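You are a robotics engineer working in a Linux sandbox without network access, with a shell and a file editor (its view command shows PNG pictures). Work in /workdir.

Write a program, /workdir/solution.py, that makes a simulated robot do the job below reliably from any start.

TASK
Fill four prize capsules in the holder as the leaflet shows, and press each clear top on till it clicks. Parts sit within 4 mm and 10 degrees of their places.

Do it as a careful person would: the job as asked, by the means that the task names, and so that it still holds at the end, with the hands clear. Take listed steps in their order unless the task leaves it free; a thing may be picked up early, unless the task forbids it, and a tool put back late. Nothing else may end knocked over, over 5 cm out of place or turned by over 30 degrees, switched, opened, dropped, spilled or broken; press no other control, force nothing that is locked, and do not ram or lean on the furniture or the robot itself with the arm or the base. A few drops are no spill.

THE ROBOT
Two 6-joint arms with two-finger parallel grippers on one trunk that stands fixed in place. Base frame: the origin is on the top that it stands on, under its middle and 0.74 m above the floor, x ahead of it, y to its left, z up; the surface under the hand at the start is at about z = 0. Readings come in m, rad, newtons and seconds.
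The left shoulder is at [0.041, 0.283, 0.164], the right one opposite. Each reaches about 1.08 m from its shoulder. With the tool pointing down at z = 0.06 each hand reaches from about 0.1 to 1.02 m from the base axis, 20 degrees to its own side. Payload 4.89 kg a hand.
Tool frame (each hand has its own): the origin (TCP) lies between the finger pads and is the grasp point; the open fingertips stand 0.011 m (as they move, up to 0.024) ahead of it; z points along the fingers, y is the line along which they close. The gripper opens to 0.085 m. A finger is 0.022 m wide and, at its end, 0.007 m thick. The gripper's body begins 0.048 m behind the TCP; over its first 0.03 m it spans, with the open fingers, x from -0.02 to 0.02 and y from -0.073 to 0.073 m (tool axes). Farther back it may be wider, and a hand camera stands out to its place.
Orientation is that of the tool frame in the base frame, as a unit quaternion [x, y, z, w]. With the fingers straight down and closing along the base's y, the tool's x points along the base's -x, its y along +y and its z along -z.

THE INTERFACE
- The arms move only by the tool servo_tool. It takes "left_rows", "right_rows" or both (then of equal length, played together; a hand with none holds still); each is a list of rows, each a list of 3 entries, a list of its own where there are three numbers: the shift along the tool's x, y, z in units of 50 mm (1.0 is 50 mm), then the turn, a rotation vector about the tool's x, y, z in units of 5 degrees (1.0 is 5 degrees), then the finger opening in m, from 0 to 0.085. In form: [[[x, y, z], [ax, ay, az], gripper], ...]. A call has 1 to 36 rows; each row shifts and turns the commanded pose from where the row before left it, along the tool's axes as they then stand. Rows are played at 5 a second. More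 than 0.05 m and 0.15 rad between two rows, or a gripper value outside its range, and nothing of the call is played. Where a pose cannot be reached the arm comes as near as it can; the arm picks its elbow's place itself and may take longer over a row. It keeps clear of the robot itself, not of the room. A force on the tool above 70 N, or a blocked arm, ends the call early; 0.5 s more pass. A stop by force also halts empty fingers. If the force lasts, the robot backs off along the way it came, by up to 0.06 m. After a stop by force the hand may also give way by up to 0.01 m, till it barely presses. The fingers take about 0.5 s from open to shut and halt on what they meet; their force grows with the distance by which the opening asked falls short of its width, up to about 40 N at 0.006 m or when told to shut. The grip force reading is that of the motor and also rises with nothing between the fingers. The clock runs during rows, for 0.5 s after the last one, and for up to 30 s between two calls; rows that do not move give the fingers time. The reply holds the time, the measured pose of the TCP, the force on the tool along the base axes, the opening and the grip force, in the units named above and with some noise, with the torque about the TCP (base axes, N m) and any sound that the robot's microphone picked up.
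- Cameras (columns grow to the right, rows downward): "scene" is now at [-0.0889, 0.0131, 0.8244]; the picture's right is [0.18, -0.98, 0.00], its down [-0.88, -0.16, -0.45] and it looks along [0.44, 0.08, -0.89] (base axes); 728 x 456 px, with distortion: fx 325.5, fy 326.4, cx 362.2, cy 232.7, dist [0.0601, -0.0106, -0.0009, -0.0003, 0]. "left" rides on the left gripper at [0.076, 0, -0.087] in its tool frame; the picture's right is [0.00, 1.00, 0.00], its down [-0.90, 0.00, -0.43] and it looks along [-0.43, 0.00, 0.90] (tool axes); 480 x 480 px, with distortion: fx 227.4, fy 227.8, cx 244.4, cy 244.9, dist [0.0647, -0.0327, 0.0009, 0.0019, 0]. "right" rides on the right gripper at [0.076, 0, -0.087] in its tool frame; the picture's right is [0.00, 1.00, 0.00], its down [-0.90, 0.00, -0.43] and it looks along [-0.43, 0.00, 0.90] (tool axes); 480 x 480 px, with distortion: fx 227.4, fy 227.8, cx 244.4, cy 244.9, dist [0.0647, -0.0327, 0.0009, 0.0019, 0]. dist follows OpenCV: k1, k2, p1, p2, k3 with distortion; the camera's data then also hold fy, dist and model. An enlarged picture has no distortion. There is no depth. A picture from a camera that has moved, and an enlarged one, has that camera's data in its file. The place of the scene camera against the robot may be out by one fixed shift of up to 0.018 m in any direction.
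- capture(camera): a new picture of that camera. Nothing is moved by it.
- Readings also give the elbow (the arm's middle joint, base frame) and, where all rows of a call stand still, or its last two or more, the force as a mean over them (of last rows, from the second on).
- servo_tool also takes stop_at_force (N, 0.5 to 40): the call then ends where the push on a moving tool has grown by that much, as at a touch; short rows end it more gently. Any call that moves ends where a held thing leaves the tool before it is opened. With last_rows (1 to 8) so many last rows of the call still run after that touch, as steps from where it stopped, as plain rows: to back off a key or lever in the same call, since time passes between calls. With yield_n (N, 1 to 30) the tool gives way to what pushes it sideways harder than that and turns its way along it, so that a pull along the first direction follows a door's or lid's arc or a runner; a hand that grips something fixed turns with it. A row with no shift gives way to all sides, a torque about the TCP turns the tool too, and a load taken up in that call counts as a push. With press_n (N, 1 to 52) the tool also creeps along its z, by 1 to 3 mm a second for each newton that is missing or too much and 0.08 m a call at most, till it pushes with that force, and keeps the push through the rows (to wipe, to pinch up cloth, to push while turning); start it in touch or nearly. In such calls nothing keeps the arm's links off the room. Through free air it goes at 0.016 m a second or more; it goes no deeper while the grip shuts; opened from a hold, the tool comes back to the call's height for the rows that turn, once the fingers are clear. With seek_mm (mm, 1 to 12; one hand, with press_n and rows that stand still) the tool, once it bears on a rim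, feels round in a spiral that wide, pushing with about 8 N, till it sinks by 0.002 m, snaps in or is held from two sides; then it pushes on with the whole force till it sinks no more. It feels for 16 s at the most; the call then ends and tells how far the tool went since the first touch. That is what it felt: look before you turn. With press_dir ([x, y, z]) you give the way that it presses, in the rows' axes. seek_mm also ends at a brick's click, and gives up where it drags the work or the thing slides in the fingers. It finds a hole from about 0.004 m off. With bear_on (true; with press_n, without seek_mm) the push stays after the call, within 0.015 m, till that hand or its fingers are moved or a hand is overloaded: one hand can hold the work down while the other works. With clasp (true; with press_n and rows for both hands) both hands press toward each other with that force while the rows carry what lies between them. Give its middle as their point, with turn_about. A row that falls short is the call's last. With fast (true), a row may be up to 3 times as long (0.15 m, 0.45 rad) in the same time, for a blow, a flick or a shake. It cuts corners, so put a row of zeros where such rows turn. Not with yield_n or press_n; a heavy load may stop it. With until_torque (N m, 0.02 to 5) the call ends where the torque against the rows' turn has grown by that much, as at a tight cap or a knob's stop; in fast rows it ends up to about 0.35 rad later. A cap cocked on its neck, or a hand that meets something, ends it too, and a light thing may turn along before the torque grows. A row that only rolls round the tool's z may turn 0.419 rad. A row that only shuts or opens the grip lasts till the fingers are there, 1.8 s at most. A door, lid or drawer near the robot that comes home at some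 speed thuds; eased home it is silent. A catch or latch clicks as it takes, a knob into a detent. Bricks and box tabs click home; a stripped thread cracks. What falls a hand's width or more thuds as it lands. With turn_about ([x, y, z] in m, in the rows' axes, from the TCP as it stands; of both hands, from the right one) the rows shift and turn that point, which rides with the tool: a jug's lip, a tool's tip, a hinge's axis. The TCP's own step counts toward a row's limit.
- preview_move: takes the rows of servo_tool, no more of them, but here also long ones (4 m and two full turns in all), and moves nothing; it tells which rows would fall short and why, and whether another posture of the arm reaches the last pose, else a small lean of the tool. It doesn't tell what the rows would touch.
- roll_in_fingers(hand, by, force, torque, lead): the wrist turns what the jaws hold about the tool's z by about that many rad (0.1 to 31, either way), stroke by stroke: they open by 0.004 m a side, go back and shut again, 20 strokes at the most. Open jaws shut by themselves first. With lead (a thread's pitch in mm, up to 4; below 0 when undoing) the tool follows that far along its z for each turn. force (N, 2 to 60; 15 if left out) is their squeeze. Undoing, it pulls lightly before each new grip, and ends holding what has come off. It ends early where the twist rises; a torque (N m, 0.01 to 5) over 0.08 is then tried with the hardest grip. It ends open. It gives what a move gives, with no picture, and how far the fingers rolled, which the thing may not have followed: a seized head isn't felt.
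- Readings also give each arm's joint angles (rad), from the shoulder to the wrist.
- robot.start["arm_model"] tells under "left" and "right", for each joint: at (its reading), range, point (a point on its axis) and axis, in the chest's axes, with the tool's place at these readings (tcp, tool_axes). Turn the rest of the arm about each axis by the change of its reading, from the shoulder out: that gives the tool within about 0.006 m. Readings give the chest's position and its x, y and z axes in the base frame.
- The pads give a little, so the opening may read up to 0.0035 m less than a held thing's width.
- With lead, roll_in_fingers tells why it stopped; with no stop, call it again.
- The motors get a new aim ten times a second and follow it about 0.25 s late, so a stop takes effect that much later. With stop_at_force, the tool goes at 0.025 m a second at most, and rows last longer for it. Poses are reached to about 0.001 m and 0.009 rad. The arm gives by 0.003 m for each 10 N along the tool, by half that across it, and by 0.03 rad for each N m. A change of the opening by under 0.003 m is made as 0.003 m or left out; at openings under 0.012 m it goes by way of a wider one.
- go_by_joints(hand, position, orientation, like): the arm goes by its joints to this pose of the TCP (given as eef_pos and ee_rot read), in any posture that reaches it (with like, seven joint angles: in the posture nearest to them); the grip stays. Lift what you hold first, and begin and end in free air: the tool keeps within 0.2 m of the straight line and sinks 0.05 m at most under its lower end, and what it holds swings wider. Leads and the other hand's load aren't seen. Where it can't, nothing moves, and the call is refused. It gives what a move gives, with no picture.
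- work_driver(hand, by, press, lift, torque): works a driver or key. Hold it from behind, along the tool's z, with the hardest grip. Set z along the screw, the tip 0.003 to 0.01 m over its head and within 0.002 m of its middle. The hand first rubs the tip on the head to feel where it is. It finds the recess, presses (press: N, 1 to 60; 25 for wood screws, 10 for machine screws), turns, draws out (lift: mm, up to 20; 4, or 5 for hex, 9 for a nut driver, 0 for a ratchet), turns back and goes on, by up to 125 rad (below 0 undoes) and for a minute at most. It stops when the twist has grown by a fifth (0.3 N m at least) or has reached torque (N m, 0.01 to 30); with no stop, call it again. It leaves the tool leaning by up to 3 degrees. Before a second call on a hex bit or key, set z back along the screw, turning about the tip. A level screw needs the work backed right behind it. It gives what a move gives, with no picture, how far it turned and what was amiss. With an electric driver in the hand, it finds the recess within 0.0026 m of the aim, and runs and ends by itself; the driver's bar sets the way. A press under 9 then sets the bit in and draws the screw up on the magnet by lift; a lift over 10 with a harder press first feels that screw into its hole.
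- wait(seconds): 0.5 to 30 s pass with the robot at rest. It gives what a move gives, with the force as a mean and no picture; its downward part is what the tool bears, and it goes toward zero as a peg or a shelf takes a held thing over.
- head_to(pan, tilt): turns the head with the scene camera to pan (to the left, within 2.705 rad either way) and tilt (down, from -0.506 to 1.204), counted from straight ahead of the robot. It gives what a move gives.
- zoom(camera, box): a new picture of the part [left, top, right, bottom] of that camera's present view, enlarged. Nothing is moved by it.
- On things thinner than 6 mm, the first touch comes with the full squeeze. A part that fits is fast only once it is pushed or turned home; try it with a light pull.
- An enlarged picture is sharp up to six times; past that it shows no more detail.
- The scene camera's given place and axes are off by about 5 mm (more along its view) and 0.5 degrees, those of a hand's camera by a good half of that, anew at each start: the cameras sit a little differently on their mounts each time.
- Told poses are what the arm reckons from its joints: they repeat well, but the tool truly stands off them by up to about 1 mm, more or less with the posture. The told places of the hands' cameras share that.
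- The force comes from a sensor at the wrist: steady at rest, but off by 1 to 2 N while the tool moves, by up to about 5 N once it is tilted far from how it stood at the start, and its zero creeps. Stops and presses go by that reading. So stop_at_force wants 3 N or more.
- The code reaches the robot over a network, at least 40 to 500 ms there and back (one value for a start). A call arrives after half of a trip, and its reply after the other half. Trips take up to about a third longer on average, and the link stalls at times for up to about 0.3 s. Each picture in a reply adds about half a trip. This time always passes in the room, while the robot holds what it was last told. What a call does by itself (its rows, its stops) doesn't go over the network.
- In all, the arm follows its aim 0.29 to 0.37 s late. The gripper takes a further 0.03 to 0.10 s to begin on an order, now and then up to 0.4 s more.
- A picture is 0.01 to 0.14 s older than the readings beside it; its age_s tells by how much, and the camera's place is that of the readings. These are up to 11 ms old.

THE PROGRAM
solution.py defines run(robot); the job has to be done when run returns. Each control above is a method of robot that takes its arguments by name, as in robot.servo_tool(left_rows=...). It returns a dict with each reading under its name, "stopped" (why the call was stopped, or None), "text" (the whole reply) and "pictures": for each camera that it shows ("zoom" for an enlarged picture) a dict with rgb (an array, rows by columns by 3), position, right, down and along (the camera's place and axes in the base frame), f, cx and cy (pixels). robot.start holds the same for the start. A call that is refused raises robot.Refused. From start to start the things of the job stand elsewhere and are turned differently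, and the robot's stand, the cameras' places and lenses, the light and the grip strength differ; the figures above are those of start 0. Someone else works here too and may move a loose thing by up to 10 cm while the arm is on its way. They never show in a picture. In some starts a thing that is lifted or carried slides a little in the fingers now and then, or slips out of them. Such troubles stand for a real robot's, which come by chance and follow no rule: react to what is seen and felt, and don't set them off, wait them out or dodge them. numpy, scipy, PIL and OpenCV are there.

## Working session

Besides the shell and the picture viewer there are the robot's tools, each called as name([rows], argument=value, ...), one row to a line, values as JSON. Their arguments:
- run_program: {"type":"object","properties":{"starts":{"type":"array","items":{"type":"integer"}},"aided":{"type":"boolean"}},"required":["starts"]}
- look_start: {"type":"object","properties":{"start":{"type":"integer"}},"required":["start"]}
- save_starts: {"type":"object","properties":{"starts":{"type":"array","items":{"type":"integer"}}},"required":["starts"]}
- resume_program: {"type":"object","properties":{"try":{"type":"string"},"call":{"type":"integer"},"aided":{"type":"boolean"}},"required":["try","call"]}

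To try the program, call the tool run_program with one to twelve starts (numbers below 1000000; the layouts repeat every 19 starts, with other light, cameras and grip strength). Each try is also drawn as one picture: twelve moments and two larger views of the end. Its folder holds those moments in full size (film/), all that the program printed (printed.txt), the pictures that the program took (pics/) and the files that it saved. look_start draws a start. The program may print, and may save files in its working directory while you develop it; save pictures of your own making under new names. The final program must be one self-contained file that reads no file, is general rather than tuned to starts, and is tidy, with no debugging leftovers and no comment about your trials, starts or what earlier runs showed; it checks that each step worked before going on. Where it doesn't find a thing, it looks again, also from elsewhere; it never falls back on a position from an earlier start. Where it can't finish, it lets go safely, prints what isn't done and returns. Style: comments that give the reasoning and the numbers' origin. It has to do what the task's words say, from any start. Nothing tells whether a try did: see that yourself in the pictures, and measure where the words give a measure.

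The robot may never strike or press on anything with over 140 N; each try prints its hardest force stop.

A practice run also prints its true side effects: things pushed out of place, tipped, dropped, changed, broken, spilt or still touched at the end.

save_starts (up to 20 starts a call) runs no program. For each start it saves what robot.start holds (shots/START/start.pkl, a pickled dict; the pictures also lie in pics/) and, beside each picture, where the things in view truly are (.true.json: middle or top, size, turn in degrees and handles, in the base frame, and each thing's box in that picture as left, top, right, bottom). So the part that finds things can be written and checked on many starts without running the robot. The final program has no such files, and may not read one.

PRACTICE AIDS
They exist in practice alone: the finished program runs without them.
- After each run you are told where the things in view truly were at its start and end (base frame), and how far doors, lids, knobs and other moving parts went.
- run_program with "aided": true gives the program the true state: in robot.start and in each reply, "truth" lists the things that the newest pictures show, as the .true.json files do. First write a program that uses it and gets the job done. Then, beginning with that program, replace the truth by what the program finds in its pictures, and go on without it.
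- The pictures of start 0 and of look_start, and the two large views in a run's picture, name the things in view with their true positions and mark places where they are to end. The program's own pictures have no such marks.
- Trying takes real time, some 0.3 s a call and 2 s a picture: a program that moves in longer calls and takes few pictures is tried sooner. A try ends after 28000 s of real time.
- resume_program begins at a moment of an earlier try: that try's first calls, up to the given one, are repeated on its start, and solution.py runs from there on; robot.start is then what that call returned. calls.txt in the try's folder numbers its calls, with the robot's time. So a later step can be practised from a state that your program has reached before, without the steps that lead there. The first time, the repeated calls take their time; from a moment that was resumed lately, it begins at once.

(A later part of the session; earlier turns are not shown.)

View /workdir/tmp/a.png

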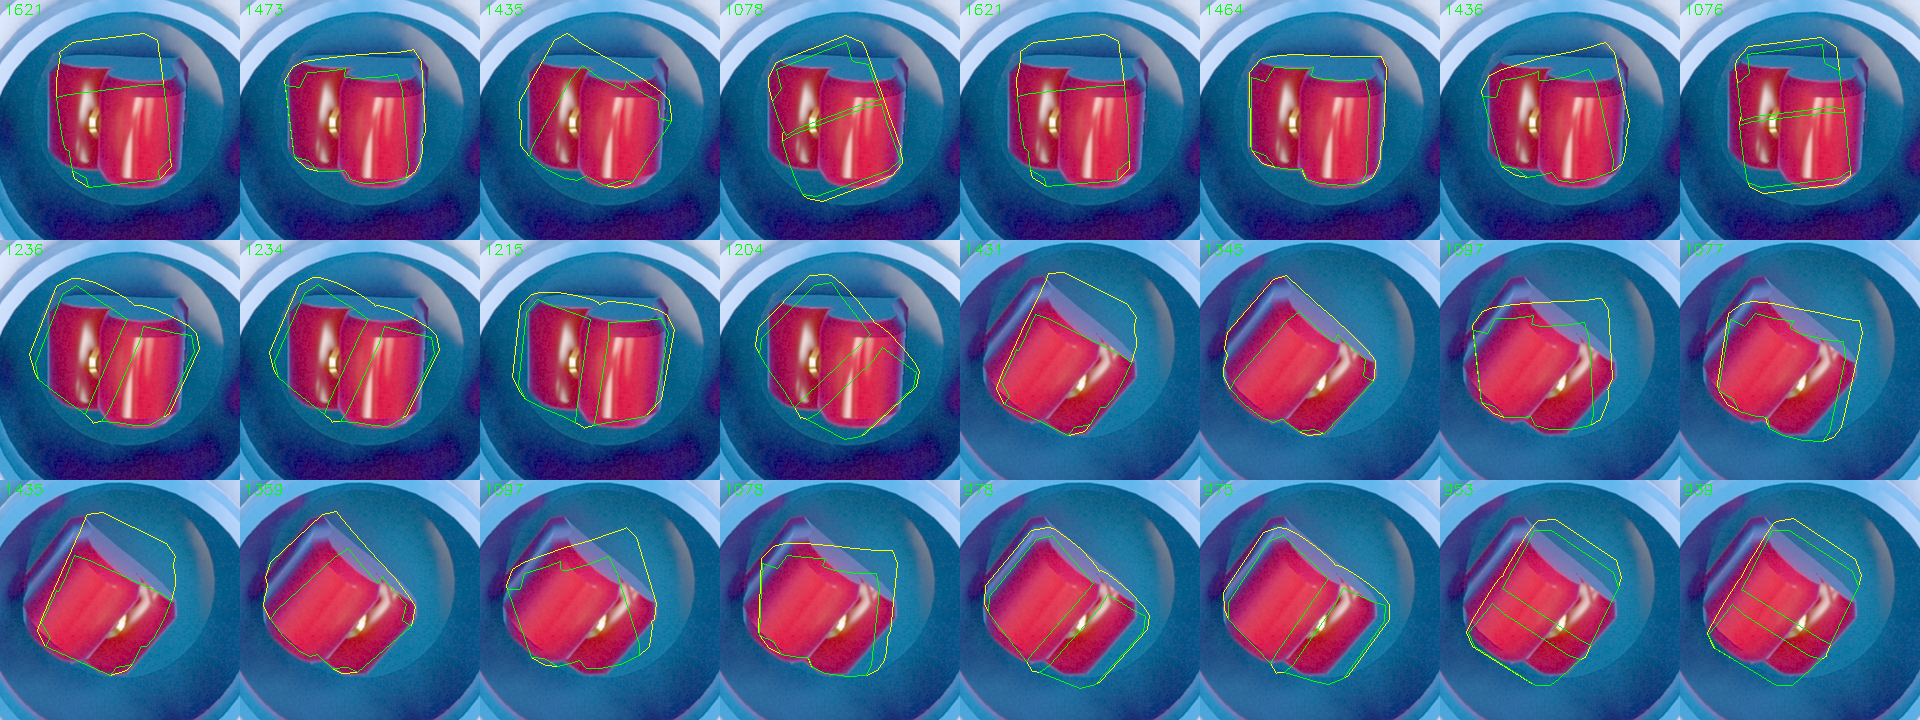

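```bash
cd /workdir; ls; ls dev; wc -l dev/*.py; cat dev/build.sh
```

```text
dev
pics
runs
shots
solution.py
start0
tmp
a_head.py
b1_view.py
b2_parts.py
base0.py
build.sh
c_move.py
d_survey.py
e_job.py
ed.py
mock.py
off.py
rec.py
resume.py
tools.py
x_base.py
x_drop.py
x_drop2.py
x_exp1.py
x_exp2.py
x_heart.py
x_tumble.py
z_debug.py
    63 dev/a_head.py
   163 dev/b1_view.py
   283 dev/b2_parts.py
    63 dev/base0.py
   322 dev/c_move.py
   234 dev/d_survey.py
   655 dev/e_job.py
     7 dev/ed.py
    74 dev/mock.py
    15 dev/off.py
    24 dev/rec.py
     7 dev/resume.py
     9 dev/tools.py
    87 dev/x_base.py
    61 dev/x_drop.py
    97 dev/x_drop2.py
   134 dev/x_exp1.py
    43 dev/x_exp2.py
    48 dev/x_heart.py
     6 dev/x_tumble.py
   251 dev/z_debug.py
  2646 total
#!/bin/bash
cd /workdir/dev
cat a_head.py b1_view.py b2_parts.py c_move.py d_survey.py e_job.py > ../solution.py
[ "$1" = final ] || cat z_debug.py >> ../solution.py
python3 -c "import ast;ast.parse(open('/workdir/solution.py').read())"
```

```bash
cd /workdir; cat dev/e_job.py
```

```text
# ------------------------------------------------------------------ the job

YAWS = np.radians(np.arange(-270, 271, 10))
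HOVER = 0.05        # this far short of a grip the part is in the middle of the camera's view
CARRY = 0.042       # the height of a carried part's foot: just over the cups in the holder
LIP = PLATE_TOP + CUP_HEIGHT

# Fingers that hold a prize don't fit into a cup, and from the lip it would fall 16 mm and bounce.
# So it is taken by its tail with the pads' very edge, and the hand then leans: the pads' corner
# dips into the cup, and the prize hangs there nose down, 3 to 5 mm over the floor.
# Each has directions (degrees) that can be its nose, chosen for narrow, nearly parallel flanks;
# how far behind its middle the pads end, and its width there; the lean; and how far ahead of the
# cup's middle the corner must be for nose and fingers to clear the lip by 1 mm.
Tail = collections.namedtuple('Tail', 'noses behind width lean ahead')
TAILS = {'heart': Tail((47, -47), 0.0, 0.021, 0.55, 0.0023),
         'die': Tail(range(0, 360, 90), 0.001, 0.018, 0.45, 0.003),
         'star': Tail(range(0, 360, 72), 0.005, 0.0173, 0.55, 0.0005),
         'flower': Tail(range(0, 360, 72), 0.004, 0.0178, 0.55, 0.0015)}
DIP = 0.0045        # a finger is thin only for its last 6 mm

# The end is the hand's (yaw, pitch) when it lets go; with no yaw the part goes to the table.
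Plan = collections.namedtuple('Plan', 'cost hand grip width end')


def in_sight(slant, distance):
    """The point of the tool frame at that distance from the camera and that angle to the fingers."""
    return CAMERA_PLACE + distance * np.array([-np.sin(slant), 0.0, np.cos(slant)])


def open_for(thing):
    """An opening that leaves about 6 mm on each side."""
    return thing.model.width + 0.013


def off_middle(points, yaw):
    """How far along the closing line the origin lies from halfway between pads that meet these points."""
    extent = points @ heading(yaw + np.pi / 2)
    return -(extent.max() + extent.min()) / 2


def windings(yaws, period):
    """All the yaws within the wrist's range that differ from these by whole periods."""
    yaws = (wrapped(np.array(yaws), period) + period * np.arange(-2, 3)[:, None]).ravel()
    return yaws[abs(yaws) < YAWS[-1]]


def grip_pose(thing, floor, reach, yaw, pitch):
    """The pose whose fingertips go past the thing's waist by that reach, if the floor allows.

    A leaning finger dips a corner; the thing is then taken nearer to that corner.
    """
    waist = thing.place + thing.model.waist * thing.axes[:, 2]
    height, dip, level = waist[2] - floor - 0.0018, abs(np.sin(pitch)), np.cos(pitch)
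    corner = min(0.011, (height - 0.001 * level) / (dip + 1e-9))
    reach = min(reach, (height - corner * dip) / level)
    return pose_with(np.array([np.sign(pitch) * (corner - 0.011), off_middle(thing.model.points @ thing.axes.T, yaw),
                               fingertip(thing.model.width) - reach]), waist, yaw, pitch)


def pad_corner(kind, lean):
    """Between the pads that hold a prize, the corner that dips when the hand leans that way."""
    return np.array([-0.011 * np.sign(lean), 0.0, fingertip(TAILS[kind].width)])


def tail_grip(thing, yaw, lean):
    """The upright pose that takes a prize by the upper 5.5 mm of its tail."""
    nose, behind = np.sign(lean) * heading(yaw), TAILS[thing.kind].behind
    points = thing.model.points @ thing.axes.T
    aside = off_middle(points[points @ nose < 0.001 - behind], yaw)
    return pose_with(pad_corner(thing.kind, lean) + [0.0, aside, 0.0],
                     thing.place - behind * nose + (points[..., 2].max() - 0.0055) * UP, yaw)


def square_yaws(kind, axes):
    """The hand's yaws at which the pads sit square on a part with these axes."""
    if kind not in PRIZES:
        return YAWS
    # The heart is narrowest along its axis and across its slanting sides.
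    angles = {'heart': (90, 42, 138, 0), 'die': (0, 90)}.get(kind, (18, 54, 90, 126, 162))
    yaws = yaw_of(axes) + np.radians(angles)
    if abs(axes[2, 2]) < 0.5:       # on edge: closing along its face, so that it can be rolled flat
        yaws = np.arctan2(axes[1, 2:], axes[0, 2:])
    return windings(yaws, np.pi)


class Job:
    """The leaflet's steps.  Only one arm is out at a time, and the other one parked."""

    def __init__(self, robot):
        self.robot, self.table = robot, Table(robot)
        self.hand = self.table.hands[0]
        self.sought, self.scene = None, np.zeros(3)     # the part in work, and where it was last known to be
        self.misses = []        # such pairs that led to trouble
        self.cups = {}          # how far each cup stands from the middle of its ring

    def use(self, hand):
        if hand is not self.hand:
            self.hand.park()
            self.hand = hand
        return hand

    # -------------------------------------------------------------- looking about

    def view_pose(self, point, slant, distance, gap, yaw=None, pitch=0.0):
        """A free pose with that point in plain sight, as near to that yaw and pitch as can be."""
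        hand = self.hand
        poses = np.array([pose_with(in_sight(slant, distance), point, each, lean)
                          for each in YAWS for lean in pitch + np.array([0, 0.2, -0.2, 0.4, -0.4])])
        cost = (hand.choice(poses, gap) + abs(poses[:, 3] - (hand.pose[3] if yaw is None else yaw))
                + 4 * abs(poses[:, 4] - pitch))
        rays = np.linspace(point, poses[:, :3] + tool_axes(poses) @ CAMERA_PLACE, 15, axis=1)
        cost += 6 * (np.minimum(to_mast(rays), self.table.to_fixtures(rays))[:, 3:].min(1) < 0.02)
        if np.isinf(cost.min()):
            raise Trouble(f'the {hand.name} hand cannot look at {np.round(point, 2)}')
        return poses[cost.argmin()]

    def views_from(self, poses):
        views = []
        for pose in poses:
            with contextlib.suppress(Trouble):      # the other views make up for one
                self.hand.travel(pose() if callable(pose) else pose, gap=0.085)
                views.append(self.hand.look())
        return views

    def survey(self, turn=0.0):
        """Whole pictures of the table, from four poses of each hand that keep over the leaflet."""
        views = []
        for hand in sorted(self.table.hands, key=lambda hand: hand is not self.hand):
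            self.use(hand)
            poses = np.array([[0.3, 0.4, 0.24, turn, 0.45], [0.47, 0.38, 0.27, turn, 0.2],
                              [0.44, 0.1, 0.27, turn, 0.2], [0.24, 0.14, 0.24, turn, 0.45]])
            seen = self.views_from(poses * [1, hand.side, 1, hand.side, 1])
            if not seen:
                raise Trouble(f'the {hand.name} hand cannot get over the table')
            if hand.grey is None:
                hand.grey = np.median([view.rgb[:FINGER_ROW] for view in seen], (0, 1, 2))
            views += seen
        return views

    def look_over(self, point, yaw=None):
        """A whole picture of the 15 cm round a point."""
        self.hand.travel(self.view_pose(np.r_[point[:2], 0.0], 0.12, 0.27, 0.085, yaw), gap=0.085)
        return self.hand.look()

    def comb(self):
        """Pictures from lower down and from other sides than those of the survey."""
        views = []
        for hand in sorted(self.table.hands, key=lambda hand: hand is not self.hand):
            self.use(hand)
            for x, y in ((0.2, 0.5), (0.45, 0.45), (0.4, 0.15), (0.15, 0.25), (0.0, 0.18), (0.12, 0.03)):
                with contextlib.suppress(Trouble):
                    views.append(self.look_over([x, hand.side * y], -hand.side * 1.2))
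        return views

    def calibrate(self):
        """Looks at the empty holder from four sides, to place it and to correct the camera."""
        hand, middle = self.hand, on_holder(self.table.holder, PLATE_TOP * UP)
        for turn in (0.0, 0.5):
            views = []
            for yaw, slant, pitch in ((-2.0, 0.1, 0.0), (-0.7, 0.22, 0.3), (0.6, 0.1, 0.0), (1.9, 0.22, 0.2)):
                with contextlib.suppress(Trouble):
                    hand.travel(self.view_pose(middle, slant, 0.2, 0.085, hand.side * (yaw + turn), pitch))
                    views.append(hand.look(middle, 0.1))
            if len(views) >= 3:
                holder, mount, share = fit_holder(views, self.table.holder)
                if share > 0.7:
                    hand.holder, hand.mount, self.table.holder = holder, mount, holder
                    return
        raise Trouble(f'the {hand.name} camera cannot be calibrated on the holder')

    def prepare(self):
        table, views = self.table, []
        for hand in table.hands:
            # The hands start over the leaflet: first up, then out to the sides.
            hand.play(np.r_[hand.place[:2], 0.36, 0.0, 0.0], hand.parking)
        for turn in (0.0, -0.5, 0.5):
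            views += self.survey(turn)
            chart = Chart(views, table)
            table.holder = chart.holder()
            table.leaflet = None if table.holder is None else chart.leaflet(table.holder)
            if table.leaflet is not None:
                break
        else:
            raise Trouble('the holder and the leaflet are not both to be seen')
        for hand in sorted(table.hands, key=lambda hand: hand is not self.hand):
            self.use(hand)
            self.calibrate()
        table.note([view.use_mount(view.hand.mount) for view in views])

    def look_into(self, colour, radius=0.036):
        """An enlargement of what stands on a ring.  From straight above, the lamps would glare on it."""
        middle = ring_middle(self.hand.holder, colour) + 0.012 * UP
        self.hand.travel(self.view_pose(middle, 0.25, 0.15, self.hand.gap))
        return self.hand.look(middle, radius)

    def rummage(self, kind):
        """Looks for a part on the holder from close by; among its colours the survey can't tell one."""
        table, hand = self.table, self.hand
        for colour in sorted(RINGS, key=lambda colour: length(ring_middle(hand.holder, colour) - self.scene)):
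            if ('top', colour) in table.placed:
                continue
            view = self.look_into(colour, 0.06)
            sight = measure(view, kind, ring_middle(hand.holder, colour), PLATE_TOP)
            if kind == 'top' and veiled(view, self.seat(hand, colour, colour)):
                sight = Sight(self.seat(hand, kind, colour), np.eye(3), 1.0)
            if sight.quality > 0.55:
                table.loose = [thing for thing in table.loose if length((thing.place - sight.place)[:2]) > 0.015]
                table.loose.append(Thing(kind, sight.place, 1.0))
                return

    def find(self, kind, colour):
        """The likeliest thing of that kind, and of the tops the nearest to that ring."""
        ring = ring_middle(self.table.holder, colour)

        def belief(thing):
            doubts = sum(sought == kind and length(place - thing.place) < 0.02 for sought, place in self.misses)
            return min(thing.score, 0.8) * 0.6 ** doubts
        for search, least in ((None, 0.45), (self.survey, 0.3), (self.comb, 0.0)):
            if search:
                self.table.note(search())
                self.rummage(kind)
            things = [thing for thing in self.table.loose if thing.kind == kind and belief(thing) > least]
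            if things:
                thing = max(things, key=lambda thing: belief(thing) - 0.3 * length(thing.place - ring))
                self.sought, self.scene = kind, thing.place
                return thing
        raise Stuck(f'no {kind} is to be seen')

    def inspect(self, thing, view=None):
        """Measures a loose thing in that view, or from where the hand is."""
        table, kind = self.table, thing.kind
        view = view or self.hand.look(thing.place, thing.model.radius + 0.018)
        sight = measure(view, kind, thing.place, table.floor_under(kind, thing.place), thing.looks)
        if sight.quality < 0.45 or length((sight.place - thing.place)[:2]) > 0.05:
            table.loose.remove(thing)
            raise Trouble(f'the {kind} is not where it was seen')
        if kind not in PRIZES:
            thing.keyed = sight.axes[2, 2] > 0.9 and sight.quality > 0.85 or len(thing.looks) > 2
        elif kind == 'heart':
            # Its faces are alike, so it is taken to have rolled as little as may be.
            if np.trace(thing.axes.T @ sight.axes) < np.trace(thing.axes.T @ sight.axes * [1, -1, -1]):
                sight = sight._replace(axes=sight.axes * [1, -1, -1]) if sight.axes[2, 2] < 0.5 else sight
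        elif sight.axes[2, 2] > 0.9:
            # A cup hides the loop and the die's sides; there, its front is kept track of.
            in_cup = table.ring_at(sight.place)
            turn = None if in_cup else 0.0 if kind == 'die' else loop_side(view, kind, sight)
            change = yaw_of(thing.axes) - yaw_of(sight.axes)
            if turn is None and thing.keyed and (in_cup or length(sight.place - thing.place) < 0.005):
                turn = change - wrapped(change, thing.model.period)
            thing.keyed = turn is not None
            sight = sight._replace(axes=sight.axes @ about_z(turn or 0.0))
        thing.place, thing.axes, thing.score = sight.place, sight.axes, 1.0
        table.loose = [other for other in table.loose
                       if other is thing or length((other.place - thing.place)[:2]) > 0.015]

    # -------------------------------------------------------------- moving parts

    def grip_costs(self, hand, thing, grips):
        cost = sum(hand.choice(backed(grips, back), open_for(thing), thing) for back in (0, HOVER)) / 2
        # Changing arms takes time, and an arm works best on its own side.
        return (cost + 0.3 * abs(grips[:, 3] - hand.pose[3]) + (hand is not self.hand)
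                + 12 * max(0.0, -hand.side * thing.place[1] - 0.05))

    def grips(self, hand, thing, yaws, pitches, reach):
        """Poses for gripping a thing by its waist, and what each costs."""
        floor = thing.place[2] - thing.model.depth(thing.axes)
        poses = np.array([grip_pose(thing, floor, reach, yaw, pitch) for yaw in yaws for pitch in pitches])
        return poses, self.grip_costs(hand, thing, poses)

    def seat(self, hand, kind, colour):
        """Where the middle of that ring's cup, or of the top that lies loose on it, belongs."""
        shift, foot = (self.cups[colour], TOP_SEAT) if kind == 'top' else (0.0, PLATE_TOP)
        return np.r_[ring_middle(hand.holder, colour)[:2] + shift, foot + MODELS[kind].depth(np.eye(3))]

    def hanging(self, hand, kind, colour, yaw, lean):
        """The pose in which the hand lets a prize go in that cup."""
        corner = np.r_[ring_middle(hand.holder, colour)[:2] + self.cups[colour], LIP - DIP]
        return pose_with(pad_corner(kind, lean), corner + TAILS[kind].ahead * np.sign(lean) * heading(yaw), yaw, lean)

    def seating_plan(self, hand, thing, colour):
< truncated lines 283-376 >
...g.kind, place, axes, hand.axes)
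        if sight.quality > 0.45:
            thing.place, thing.axes = (sight.place - hand.place) @ hand.axes, hand.axes.T @ sight.axes

    def put(self, pose):
        """Lowers the load to that pose, or till it touches.  Returns how far short it ended."""
        self.hand.play(raised(pose, max(0.009, self.hand.place[2] - pose[2] - 0.005)), step=0.01)
        short = self.hand.land(pose)
        if not self.hand.holds():
            raise Trouble(f'the {self.hand.load.kind} slipped out of the fingers')
        return short

    def let_go(self, widening=0.012):
        hand, thing = self.hand, self.hand.load
        thing.place, thing.axes, hand.load = hand.place + hand.axes @ thing.place, hand.axes @ thing.axes, None
        # It comes to rest on whichever side is nearest to lying flat.
        side = abs(thing.axes[2]).argmax()
        down = thing.axes[:, side] * np.sign(thing.axes[2, side])
        thing.axes = Rotation.align_vectors([UP], [down])[0].as_matrix() @ thing.axes
        thing.place[2] = self.table.floor_under(thing.kind, thing.place) + thing.model.depth(thing.axes)
        self.table.loose.append(thing)
        self.scene, thing.looks = thing.place, []
        hand.set_gap(hand.gap + widening)
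        hand.withdraw(HOVER)

    def set_aside(self, pitch):
        """Sets the load down at that lean, on an open spot from where it can be taken in any way."""
        hand, thing, table = self.hand, self.hand.load, self.table
        spots = GRID[::14, ::14].reshape(-1, 3)
        spots = spots[(table.to_things(spots) > 0.065) & (table.to_fixtures(spots) > 0.06) & (spots[:, 0] > 0.1)]
        far = length(spots[:, :2] - hand.place[:2]) + length(spots[:, :2] - table.holder[:2])
        hand.load = None
        choices = []
        for spot, distance in sorted(zip(spots, far), key=lambda entry: entry[1])[:80]:
            blocked = hand.room(np.array([np.r_[spot[:2], 0.025, yaw, 0.0] for yaw in YAWS[9:45:2]]), 0.064) < 0
            poses = np.array([pose_with(thing.place, spot, yaw, pitch) for yaw in YAWS])
            axes = tool_axes(poses)
            lowest = fingertip(hand.gap) * np.cos(pitch) + 0.011 * abs(np.sin(pitch))
            poses[:, 2] = max(poses[0, 2] + thing.model.depth(axes[0] @ thing.axes) - 0.001, lowest + 0.001)
            cost = (hand.choice(poses, open_for(thing)) + hand.choice(backed(poses, HOVER), open_for(thing))
                    + hand.choice(raised(poses, CARRY), hand.gap) + 0.3 * abs(YAWS - hand.pose[3]))
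            if thing.kind in PRIZES:
                cost += 0.6 * abs(wrapped(np.array([yaw_of(each @ thing.axes) for each in axes]) - table.holder[2]))
            choices.append((cost.min() + 8 * blocked.mean() + 8 * distance, poses[cost.argmin()]))
        hand.load = thing
        cost, pose = min(choices, key=lambda entry: entry[0], default=(np.inf, None))
        if np.isinf(cost):
            raise Trouble(f'there is no room to set the {thing.kind} down')
        hand.travel(raised(pose, CARRY))
        self.put(pose)
        crown = hand.axes @ thing.axes[:, 2]
        if thing.kind not in PRIZES and abs(crown[2]) < 0.5:
            # It stands on its rim and could fall either way.  Rolled on by 16 mm, it swings 40 degrees between the pads.
            hand.play(hand.pose - np.r_[0.016 * crown[:2], 0, 0, 0], step=0.002,
                      press_n=8, press_dir=(-hand.axes[2]).tolist())
            thing.axes = hand.axes.T
        self.let_go()

    def set_in(self, colour, yaw, lean):
        """Puts the load in its place on that ring.  Returns False if it is held too crookedly."""
        hand, thing = self.hand, self.hand.load

        def end():
            if thing.kind in PRIZES:
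                return self.hanging(hand, thing.kind, colour, yaw, lean)
            # A cup is set down in touch.  A top is let go just short, so as not to rock cup and prize.
            short = 0.001 if thing.kind == 'top' else -0.001
            return pose_with(thing.place, self.seat(hand, thing.kind, colour) + short * UP, yaw)
        pose = end()
        axes = tool_axes(pose)
        foot = pose[2] + axes[2] @ thing.place - thing.model.depth(axes @ thing.axes)
        hand.travel(raised(pose, CARRY - foot))
        self.check_load()
        if -thing.axes[2, 2] < np.cos(0.2):
            return False
        self.put(end())
        self.let_go(0.0015 if thing.kind in PRIZES else 0.012)
        return True

    def bring(self, thing, colour=None):
        """Moves a thing to that ring, or to a better place on the table where that cannot be done at once."""
        plan = self.approach(thing, colour)
        if plan is None:
            others = [other for other in self.table.loose if other is not thing
                      and length(other.place - thing.place) < 0.09 and not self.table.ring_at(other.place)]
            if not colour or not others:
                raise Trouble(f'there is no way to grip the {thing.kind}')
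            self.bring(min(others, key=lambda other: length(other.place - thing.place)))
            return
        self.pick(thing, plan.grip, plan.width)
        yaw, pitch = plan.end
        if yaw is None or not self.set_in(colour, yaw, pitch):
            self.set_aside(pitch if yaw is None else 0.0)

    # -------------------------------------------------------------- the leaflet's steps
    # Each does what comes next for its part, and enters it as placed once the result is checked.

    def cup_stands(self, view, colour):
        """Whether the cup stands upright in its ring.  Notes how far from the middle."""
        middle = ring_middle(self.hand.holder, colour) + CUP_HEIGHT / 2 * UP
        sight = fit_round(view, colour, middle, np.eye(3), 0.003 * np.eye(3)[:2], 0.03 * np.eye(3)[:2])
        offset = (sight.place - middle)[:2]
        stands = sight.quality > 0.45 and sight.axes[2, 2] > np.cos(0.1) and length(offset) < 0.0025
        if stands:
            self.cups[colour] = offset
        return stands

    def seat_cup(self, colour):
        cup = self.find(colour, colour)
        if self.table.ring_at(cup.place) == colour and self.cup_stands(self.look_into(colour), colour):
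            self.table.enter((colour, colour), cup)
            self.table.built[colour] = LIP
        else:
            self.bring(cup, colour)

    def nudge(self, middle, offset, turn):
        """Drags a prize in its cup by bearing on it with the shut fingertips.

        They have 2 mm of play each way inside the lip.  The hand turns about its own axis,
        which swings the prize's offset round as well; the stroke allows for that.
        """
        hand, spin = self.hand, about_z(turn)[:2, :2]
        stroke = -2 * np.linalg.solve(np.eye(2) + spin, spin @ offset)
        stroke *= min(1.0, 0.004 / length(stroke))
        starts = np.array([np.r_[middle[:2] - stroke / 2, LIP + 0.008 + fingertip(0), yaw, 0.0] for yaw in YAWS])
        cost = (hand.choice(starts, 0.0) + hand.choice(starts + [0, 0, 0, turn, 0], 0.0)
                + abs(YAWS - hand.pose[3]))
        start = starts[cost.argmin()]
        hand.travel(start, gap=0.0)
        if hand.land(np.r_[start[:2], middle[2] + 0.0015 + fingertip(0), start[3:]]) < 0.003:
            hand.play(still=3, press_n=4)
            hand.play(hand.pose + np.r_[stroke, 0.0, turn, 0.0], step=0.002, press_n=4)
        hand.play(np.r_[hand.pose[:2], start[2], hand.pose[3:]], step=0.01)

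    def topple(self, prize, way):
        """Lays down a prize that stands on edge in its cup, so that its upper end goes that way.

        Pushed, it would only slide.  So the corner of the leaning fingertips bears on it nearly
        over the edge that it is to tip about, and then follows the arc until it falls.
        """
        hand, spot = self.hand, np.r_[prize.place[:2], prize.post()[2]] + 0.0035 * way
        poses = np.array([pose_with(np.array([-0.011 * np.sign(lean), 0.0, fingertip(0)]), spot, yaw, lean)
                          for lean in (0.55, -0.55)
                          for yaw in windings([np.arctan2(way[1], way[0]) + np.pi * (lean < 0)], 2 * np.pi)])
        pose = poses[(hand.choice(raised(poses, 0.015), 0.0) + 0.3 * abs(poses[:, 3] - hand.pose[3])).argmin()]
        hand.travel(raised(pose, 0.015), gap=0.0)
        if hand.land(raised(pose, -0.002)) < 0.004:
            hand.play(hand.pose + np.r_[0.011 * way - 0.003 * UP, 0.0, 0.0], step=0.002, stop_at_force=15)
        hand.withdraw(0.025)
        prize.axes = cv2.Rodrigues(np.pi / 2 * np.cross(UP, way))[0] @ prize.axes

    def error(self, prize, colour):
        """How far a prize lies from the middle of that ring, and the turn that would set it right."""
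        holder = self.hand.holder
        return (prize.place - ring_middle(holder, colour))[:2], wrapped(holder[2] - yaw_of(prize.axes), prize.period())

    def fill_cup(self, kind):
        colour = PRIZES[kind]
        prize = self.find(kind, colour)
        if self.table.ring_at(prize.place) != colour:
            self.bring(prize, colour)
            return
        for strokes in range(10):
            view = self.look_into(colour)
            self.inspect(prize, view)
            self.cup_stands(view, colour)
            if self.table.ring_at(prize.place) != colour:
                return
            if abs(prize.axes[2, 2]) < 0.5 and kind != 'die':
                # It needs room to fall into, so it is first drawn 4 mm back from the middle.
                way = -prize.axes[:, 2]
                offset = self.error(prize, colour)[0] + 0.004 * way[:2]
                if length(offset) < 0.002 or strokes % 4 == 3:
                    self.topple(prize, way)
                else:
                    self.nudge(np.r_[prize.place[:2] - self.error(prize, colour)[0], prize.post()[2]], offset, 0.0)
                continue
            # Allowed are 4 mm and 10 degrees; the rest is kept for errors of measurement and for the top's jolt.
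            offset, turn = self.error(prize, colour)
            if max(length(offset) / 0.0015, abs(turn) / np.radians(3)) < (1.0 if strokes < 4 else 1.6):
                self.table.enter((kind, colour), prize)
                return
            turn = np.clip(turn, -1.2, 1.2)
            self.nudge(np.r_[prize.place[:2] - offset, prize.post()[2]], offset, turn)
            prize.axes = about_z(turn) @ prize.axes
        raise Trouble(f'the {kind} will not stay in the middle of its cup')

    def press_top(self, colour):
        """Presses a top with the shut fingertips, harder and harder.  Returns whether it has clicked."""
        hand, clicks = self.hand, self.table.clicks
        apex = self.seat(hand, 'top', colour) + TOP_HEIGHT / 2 * UP
        poses = np.array([np.r_[apex + (0.012 + fingertip(0)) * UP, yaw, 0.0] for yaw in YAWS])
        above = poses[(hand.choice(poses, 0.0) + abs(YAWS - hand.pose[3])).argmin()]
        hand.travel(above, gap=0.0)
        hand.land(raised(above, -0.017))
        # A top that has caught on the cup's lip stands some 4 mm too high, and one upside down is not felt at all.
        if -0.004 < hand.place[2] - fingertip(0) - apex[2] < 0.002:
            for force in (15, 30, 42, 52):
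                if self.table.clicks == clicks:
                    hand.play(still=7, press_n=force)
        hand.play(raised(above, 0.02), step=0.01)
        return self.table.clicks > clicks

    def close_capsule(self, kind):
        colour, table = PRIZES[kind], self.table
        top = self.find('top', colour)
        if table.ring_at(top.place) != colour:
            self.bring(top, colour)
            return
        # This is the last chance to see to the prize.
        view, prize = self.look_into(colour), table.placed[kind, colour]
        if not veiled(view, self.seat(self.hand, colour, colour)):
            table.loose.remove(top)
            raise Trouble(f'the top has not stayed on the {colour} cup')
        sight = measure(view, kind, prize.place, table.floor_under(kind, prize.place))
        if sight.quality > 0.55 and length((sight.place - self.seat(self.hand, colour, colour))[:2]) > 0.003:
            self.bring(top)
            table.loose.append(table.placed.pop((kind, colour)))
        elif self.press_top(colour):
            table.enter(('top', colour), top)
            table.built[colour] = TOP_SEAT + TOP_HEIGHT
        else:
            self.bring(top, colour)

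    def recover(self):
        """Lets go of what is held, gets clear, and looks what has become of the things near by."""
        hand = self.hand
        if hand.load is not None and hand.holds():
            with contextlib.suppress(Trouble):
                self.set_aside(np.clip(np.arctan2(hand.load.axes[0, 2], -hand.load.axes[2, 2]), -0.55, 0.75))
        if hand.load is not None and hand.holds():
            hand.land(raised(hand.pose, -hand.place[2]))
            self.let_go()
        lost, hand.load = hand.load, None
        if lost:
            self.scene = hand.place
        if hand.opening > 0.01 and hand.place[2] < 0.05:
            hand.set_gap(min(0.085, hand.gap + 0.012))
        if hand.place[2] < 0.07:
            hand.withdraw(0.04)
        with contextlib.suppress(Trouble):
            self.table.note([self.look_over(self.scene)])
            if lost and off_plate(self.table.holder, self.scene) < 0.04:
                self.rummage(lost.kind)

    def undone(self):
        """What is left of the leaflet's steps, as (method, part, words)."""
        steps = [((colour, colour), self.seat_cup, colour, f'the {colour} cup on its ring') for colour in RINGS]
        steps += [((kind, colour), self.fill_cup, kind, f'the {kind} in the {colour} cup')
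                  for kind, colour in PRIZES.items()]
        steps += [(('top', colour), self.close_capsule, kind, f'a top clicked on the {colour} cup')
                  for kind, colour in reversed(PRIZES.items())]
        return [step for entry, *step in steps if entry not in self.table.placed]

    def work(self):
        """Keeps at the first step that is not done, recovering from what goes wrong on the way."""
        attempts = collections.Counter()
        while self.undone():
            step, part, words = self.undone()[0]
            attempts[words] += 1
            if attempts[words] > 20:
                raise Stuck(f'20 attempts have not got {words}')
            try:
                step(part)
            except (Trouble, self.robot.Refused) as trouble:
                print(f'Trying again: {trouble}.')
                self.misses.append((self.sought, self.scene))
                self.recover()


def run(robot):
    job = Job(robot)
    try:
        job.prepare()
        job.work()
        print('All four capsules are filled and closed.')
    except (Stuck, Trouble, robot.Refused) as trouble:
        print(f'Stopped: {trouble}.  Not done: {"; ".join(words for _, _, words in job.undone())}.')
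    with contextlib.suppress(Trouble, robot.Refused):
        job.hand.park()
```

```bash
cd /workdir; sed -n 280,380p dev/e_job.py
```

```text
        return pose_with(pad_corner(kind, lean), corner + TAILS[kind].ahead * np.sign(lean) * heading(yaw), yaw, lean)

    def seating_plan(self, hand, thing, colour):
        """An upright grip that takes a cup or a top straight to its place."""
        grips, cost = self.grips(hand, thing, YAWS, [0.0], 0.0095)
        tcp = self.seat(hand, thing.kind, colour) + (grips[0, 2] - thing.place[2] + 0.002) * UP
        cost = cost[:, None] + 0.2 * abs(YAWS - grips[:, 3:4]) + hand.choice(
            np.array([np.r_[tcp, yaw, 0.0] for yaw in YAWS]), open_for(thing), thing)
        first, last = np.unravel_index(cost.argmin(), cost.shape)
        return Plan(cost.min(), hand, grips[first], thing.model.width, (YAWS[last], 0.0))

    def hanging_plan(self, hand, thing, colour):
        """A grip by the tail that takes a prize straight into its cup, turned as nearly right as can be."""
        tail, plans = TAILS[thing.kind], []
        for lean in (tail.lean, -tail.lean):
            yaws = windings(yaw_of(thing.axes) + np.radians(tail.noses) + np.pi * (lean < 0), 2 * np.pi)
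            grips = np.array([tail_grip(thing, yaw, lean) for yaw in yaws])
            ends = np.array([self.hanging(hand, thing.kind, colour, yaw, lean) for yaw in YAWS])
            turns = YAWS - yaws[:, None]
            miss = wrapped(turns + yaw_of(thing.axes) - hand.holder[2], thing.period())
            cost = (self.grip_costs(hand, thing, grips)[:, None] + 0.2 * abs(turns) + 2.5 * abs(miss).clip(0.09)
                    + hand.choice(raised(ends, 2 * DIP), tail.width, thing)
                    + hand.choice(backed(ends, HOVER), tail.width, thing))
            first, last = np.unravel_index(cost.argmin(), cost.shape)
            plans.append(Plan(cost.min(), hand, grips[first], tail.width,
                              (YAWS[last] - miss[first, last].clip(-0.09, 0.09), lean)))
        return min(plans, key=lambda plan: plan.cost)

    def aside_plan(self, hand, thing):
        """A grip, leaning if need be, to set the thing down in the open, rolled over if it is tumbled."""
        square = square_yaws(thing.kind, thing.axes)
        reach = 0.008 if thing.kind in PRIZES else 0.0095
        plans = []
        for yaws, extra in ((square, 0.0), (YAWS, 2.0)):
            grips, cost = self.grips(hand, thing, yaws, np.arange(-0.8, 0.81, 0.2), reach)
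            cost = cost + extra + 4 * abs(grips[:, 4])
            grip = grips[cost.argmin()]
            plans.append(Plan(cost.min() + 8, hand, grip, thing.model.width, (None, grip[4])))
        if thing.axes[2, 2] < 0.5 and thing.place[2] - thing.model.depth(thing.axes) < 0.001:
            # Gripped at one lean and let go at the other, a prize turns by 75 degrees and tips the rest.
            # A round part needs all that the camera's height over the table allows.
            for first, last in itertools.permutations((0.75, -0.55) if thing.kind in PRIZES else (1.05, -0.75)):
                grips, cost = self.grips(hand, thing, square, [first], 0.001)
                ends = tool_axes(np.column_stack([grips[:, :4], np.full(len(grips), last)]))
                rises = np.einsum('nj,nij,i->n', ends[:, 2], tool_axes(grips), thing.axes[:, 2])
                cost[rises < thing.axes[2, 2] + 0.5] = np.inf
                plans.append(Plan(cost.min(), hand, grips[cost.argmin()], thing.model.width, (None, last)))
        return min(plans, key=lambda plan: plan.cost)

    def approach(self, thing, colour):
        """Plans and looks by turns, till the hand hovers over the grip that it is going to take."""
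        start = self.hand.pose
        for looks in range(7):
            plans = [self.aside_plan(hand, thing) for hand in self.table.hands]
            if colour and thing.axes[2, 2] > 0.9:
                direct = self.hanging_plan if thing.kind in PRIZES else self.seating_plan
                plans += [direct(hand, thing, colour) for hand in self.table.hands]
            plan = min(plans, key=lambda plan: plan.cost)
            if np.isinf(plan.cost):
                return None
            hand, hover = plan.hand, backed(plan.grip, HOVER)
            if looks in (1, 2) and not thing.keyed and (thing.axes[2, 2] > 0.9 or thing.kind not in PRIZES):
                # A prize hides its own loop, or a round part may be overturned: look from another side.
                hand, hover = self.hand, self.view_pose(thing.place, 0.2 if thing.kind in PRIZES else 0.45, 0.15,
                                                        open_for(thing), start[3] + (1.5 if looks == 1 else -1.5))
            elif looks and hand is self.hand and length((hand.pose - hover) / [0.01, 0.01, 0.01, 0.25, 0.1]) < 1:
                return plan
            self.use(hand).travel(hover, gap=open_for(thing))
            self.inspect(thing)
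        raise Trouble(f'the {thing.kind} does not look the same twice')

    def pick(self, thing, grip, width):
        hand, model = self.hand, thing.model
        hand.play(backed(grip, 0.036))
        if hand.land(grip) > 0.003:
            hand.failed.append(grip)
            raise Trouble(f'the fingers met something on their way to the {thing.kind}')
        hand.set_gap(width - 0.004)
        if not hand.holds() or not -0.004 < hand.gap - width < 0.008:
            raise Trouble(f'the fingers missed the {thing.kind}')
        rise = max(0.015, CARRY - (thing.place[2] - model.depth(thing.axes)))
        self.table.loose.remove(thing)
        closing = hand.axes[:, 1]       # along this line the pads have pushed it to where it was meant to be
        place = thing.place + closing * (closing @ (hand.place - grip[:3]))
        thing.place, thing.axes = (place - hand.place) @ hand.axes, hand.axes.T @ thing.axes
        hand.load = thing
        lifts = np.array([raised(backed(hand.pose, back), rise - back * np.cos(grip[4])) for back in (0, 0.025, 0.05)])
        hand.play(raised(hand.pose, 0.006), lifts[(hand.room(lifts, hand.gap) > 0).argmax()], step=0.012)
        self.check_load()

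    def check_load(self):
        """Makes sure that the part is still held, and measures how."""
        hand, thing = self.hand, self.hand.load
        place, axes = hand.place + hand.axes @ thing.place, hand.axes @ thing.axes
        if not hand.holds():
            raise Trouble(f'the {thing.kind} slipped out of the fingers')
        sight = measure_held(hand.look(place, thing.model.radius + 0.012), thing.kind, place, axes, hand.axes)
        if sight.quality > 0.45:
            thing.place, thing.axes = (sight.place - hand.place) @ hand.axes, hand.axes.T @ sight.axes

    def put(self, pose):
```

```bash
cd /workdir; cat dev/a_head.py dev/b1_view.py
```

```text
"""Fill four prize capsules in their holder, as the leaflet shows, and click the tops on.

The leaflet's steps: each cup on the ring of its own colour; heart into blue, die into
pink; star into green, flower into yellow; a clear top on each.

The hand cameras do all the seeing.  A survey from above finds holder, leaflet and parts,
and the holder's rings then serve to calibrate each camera.  Every part is measured from
close by before it is gripped, again in the fingers, and once more where it has been put.

Lengths are in metres and angles in radians, in the base frame unless said otherwise.
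"""
import collections
import contextlib
import itertools

import cv2
import numpy as np
from scipy.optimize import minimize
from scipy.spatial.transform import Rotation

UP = np.array([0.0, 0.0, 1.0])
NONE = np.zeros((0, 3))

# ------------------------------------------------------------------ what is to be built
# Sizes were measured on the parts with the hand cameras and the fingers.

# The holder's frame: x points from the pink and blue rings to the yellow and green ones.
RINGS = {'green': (0.042, -0.042), 'yellow': (0.042, 0.042),
         'blue': (-0.042, -0.042), 'pink': (-0.042, 0.042)}
PRIZES = {'heart': 'blue', 'die': 'pink', 'star': 'green', 'flower': 'yellow'}
PLATE_HALF, PLATE_TOP = 0.083, 0.008
RING_INSIDE, RING_OUTSIDE, RING_TOP = 0.0162, 0.02875, 0.015
CUP_RADIUS, CUP_HEIGHT, CUP_FLOOR, LIP_INSIDE = 0.025, 0.028, 0.004, 0.01925
TOP_RADIUS, TOP_HEIGHT = 0.0255, 0.027
TOP_SEAT = 0.031                 # height of a top's rim as it lies loose on its cup
LEAFLET_HALF, LEAFLET_BACK, LEAFLET_HEIGHT = 0.21, 0.193, 0.265


class Trouble(Exception):
    """A step did not work; the caller may try it anew."""


class Stuck(Exception):
    """Nothing is left to try."""


def wrapped(angle, period=2 * np.pi):
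    """The angle brought to within half a period of zero."""
    return (angle + period / 2) % period - period / 2


def about_z(angle):
    return Rotation.from_rotvec(angle * UP).as_matrix()


def heading(angle):
    """Level unit vectors at these angles."""
    return np.stack([np.cos(angle), np.sin(angle), np.zeros_like(angle)], -1)


def length(vectors):
    return np.sqrt((vectors * vectors).sum(-1))


# ------------------------------------------------------------------ pictures

# Hue in degrees, as (middle, half width), once the camera's colour cast is taken out.
HUES = {'yellow': (48, 14), 'green': (125, 35), 'blue': (210, 22), 'pink': (333, 13),
        'heart': (357, 13), 'star': (25, 13), 'flower': (277, 25)}
WAYS = heading(np.arange(60) * np.pi / 30)[:, :2]


def ramp(values, low, high):
    return np.clip((values - low) / (high - low), 0, 1)


def blurred(image, sigma):
    return cv2.GaussianBlur(image, (0, 0), sigma)


def sampled(image, pixels):
    pixels = pixels.astype(np.float32)
    return cv2.remap(image, pixels[..., 0], pixels[..., 1], cv2.INTER_LINEAR,
                     borderMode=cv2.BORDER_REPLICATE)


def saturation(image):
    """The 0.08 keeps the grain of nearly black places from counting as colour."""
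    return np.ptp(image, axis=2) / (image.max(2) + 0.08)


def likeness(image, colour):
    """From 0 to 1: how well each pixel shows one of the parts' colours."""
    middle, half = HUES[colour]
    off = abs(wrapped(cv2.cvtColor(image, cv2.COLOR_RGB2HSV)[..., 0] - middle, 360))
    return ramp(off, half + 3, half - 3) * ramp(saturation(image), 0.15, 0.35)


class View:
    """A hand camera's picture, with the camera's place corrected for its mount."""

    def __init__(self, picture, hand):
        self.picture, self.rgb = picture, picture['rgb']
        self.hand, self.pose = hand, hand.pose
        self.told_axes = Rotation.from_matrix(
            np.column_stack([picture[key] for key in ('right', 'down', 'along')])).as_matrix()
        self.use_mount(hand.mount)

    def use_mount(self, mount):
        self.place = self.picture['position'] + self.told_axes @ mount[:3]
        self.axes = self.told_axes @ cv2.Rodrigues(mount[3:])[0]
        return self

    def image(self):
        """RGB in which the grey table has no colour and a brightness of about 0.7."""
        return (self.rgb * (0.7 / self.hand.grey)).astype(np.float32)

    def pixels(self, points):
        lens = self.picture
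        local = (points - self.place) @ self.axes
        flat = local[..., :2] / np.maximum(local[..., 2:], 1e-3)
        if 'dist' in lens:
            k1, k2, p1, p2, _ = lens['dist']
            x, y = flat[..., 0], flat[..., 1]
            r2 = np.minimum(x * x + y * y, 2.5)     # the lens model folds back beyond the corners
            flat = flat * (1 + k1 * r2 + k2 * r2 * r2)[..., None] + np.stack(
                [2 * p1 * x * y + p2 * (r2 + 2 * x * x), 2 * p2 * x * y + p1 * (r2 + 2 * y * y)], -1)
        return flat * [lens['f'], lens.get('fy', lens['f'])] + [lens['cx'], lens['cy']]

    def on_level(self, pixel, height):
        """Where the ray through a pixel of an enlargement meets that height."""
        lens = self.picture
        ray = self.axes @ np.r_[(pixel - [lens['cx'], lens['cy']]) / lens['f'], 1.0]
        return self.place + ray * (height - self.place[2]) / ray[2]

    def scale(self, point):
        """Pixels to the metre at that point."""
        return self.picture['f'] / ((point - self.place) @ self.axes[:, 2])

    def inside(self, pixels, margin=2):
        return ((pixels > margin) & (pixels < np.array(self.rgb.shape[1::-1]) - 1 - margin)).all(-1)


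def turned_body(*profile):
    """Points of a round body from its profile of (radius, height)."""
    spokes = heading(np.arange(120) * np.pi / 60)
    return np.vstack([radius * spokes + height * UP for radius, height in profile])


def edges_near(image, sign, pixels, reach):
    """Offsets along WAYS to the strongest edge within reach, and whether there is one.

    With sign 1 the image must grow outward, with -1 fall; with 0 any change counts.
    """
    steps = np.linspace(-reach, reach, 2 * int(max(reach, 3)) + 1)
    strip = sampled(image, pixels[:, None] + steps[:, None] * WAYS[:, None])
    slope = np.gradient(strip.reshape(len(WAYS), len(steps), -1), steps, axis=1)
    strength = sign * slope[..., 0] if sign else length(slope)
    best = strength.argmax(1)
    inner = best.clip(1, len(steps) - 2)
    before, peak, after = (strength[np.arange(len(WAYS)), inner + k] for k in (-1, 0, 1))
    between = (before - after) / np.minimum(2 * (before - 2 * peak + after), -1e-9)
    within = ((pixels > 2) & (pixels < np.array(image.shape[1::-1]) - 3)).all(1)
    found = within & (best == inner) & (peak > 0.2 * np.percentile(peak, 75))
    return steps[inner] + between.clip(-1, 1) * (steps[1] - steps[0]), found


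def fit_outlines(outlines, guess, spread, reaches):
    """Fits values so that convex outlines fall on edges of the pictures.

    An outline is (image, sign, points, project), and project(values, points) gives pixels.
    In each round the outermost points are matched with edges within reach.  The spread says
    how far the guess is trusted.  Returns the values and the share of the outlines that fits.
    """
    values, spread = np.array(guess, float), np.array(spread, float)
    for reach in reaches:
        marks = []
        for image, sign, points, project in outlines:
            pixels = project(values, points)
            rim = (pixels @ WAYS.T).argmax(0)
            offset, found = edges_near(image, sign, pixels[rim], reach)
            marks.append((project, points[rim][found], WAYS[found],
                          ((pixels[rim] * WAYS).sum(1) + offset)[found]))

        def misses(trial):
            return np.concatenate([(project(trial, points) * ways).sum(1) - edge
                                   for project, points, ways, edge in marks])
        for _ in range(4):
            miss = misses(values)
            slopes = np.column_stack([misses(values + 0.01 * step) - miss for step in np.diag(spread)]) / 0.01
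            weighted = slopes.T / (1 + (miss / max(1.0, reach / 5)) ** 2)
            # Neighbouring edges err alike, so some thirty of them count as one against the guess.
            values = values - spread * np.linalg.solve(weighted @ slopes + 30 * np.eye(len(values)),
                                                       weighted @ miss + 30 * (values - guess) / spread)
    return values, (abs(misses(values)) < 1.5).sum() / (len(WAYS) * len(outlines))


# ------------------------------------------------------------------ the holder

def on_holder(holder, points):
    return points @ about_z(holder[2]).T + [holder[0], holder[1], 0.0]


def ring_middle(holder, colour):
    return on_holder(holder, np.r_[RINGS[colour], PLATE_TOP])


def fit_holder(views, holder):
    """Finds the camera's mount and the holder's place together from several sides.

    A mount error turns with the wrist and the holder does not, which tells the two apart.
    """
    hole = turned_body((RING_INSIDE, PLATE_TOP))
    wall = turned_body((RING_OUTSIDE, PLATE_TOP), (RING_OUTSIDE, RING_TOP))
    outlines = []
    for view in views:
        def project(values, points, view=view):
            return view.use_mount(values[3:]).pixels(on_holder(values, points))
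        image = blurred(saturation(view.image()), 0.8)
        for place in RINGS.values():
            outlines += [(image, 1, hole + np.r_[place, 0], project),
                         (image, -1, wall + np.r_[place, 0], project)]
    # The spreads are the mounts' stated errors: about 3 mm and 0.3 degrees.
    values, share = fit_outlines(outlines, np.r_[holder, np.zeros(6)],
                                 [0.02, 0.02, 0.1] + [0.003] * 3 + [0.005] * 3, (24, 12, 5, 3))
    return values[:3], values[3:], share
```

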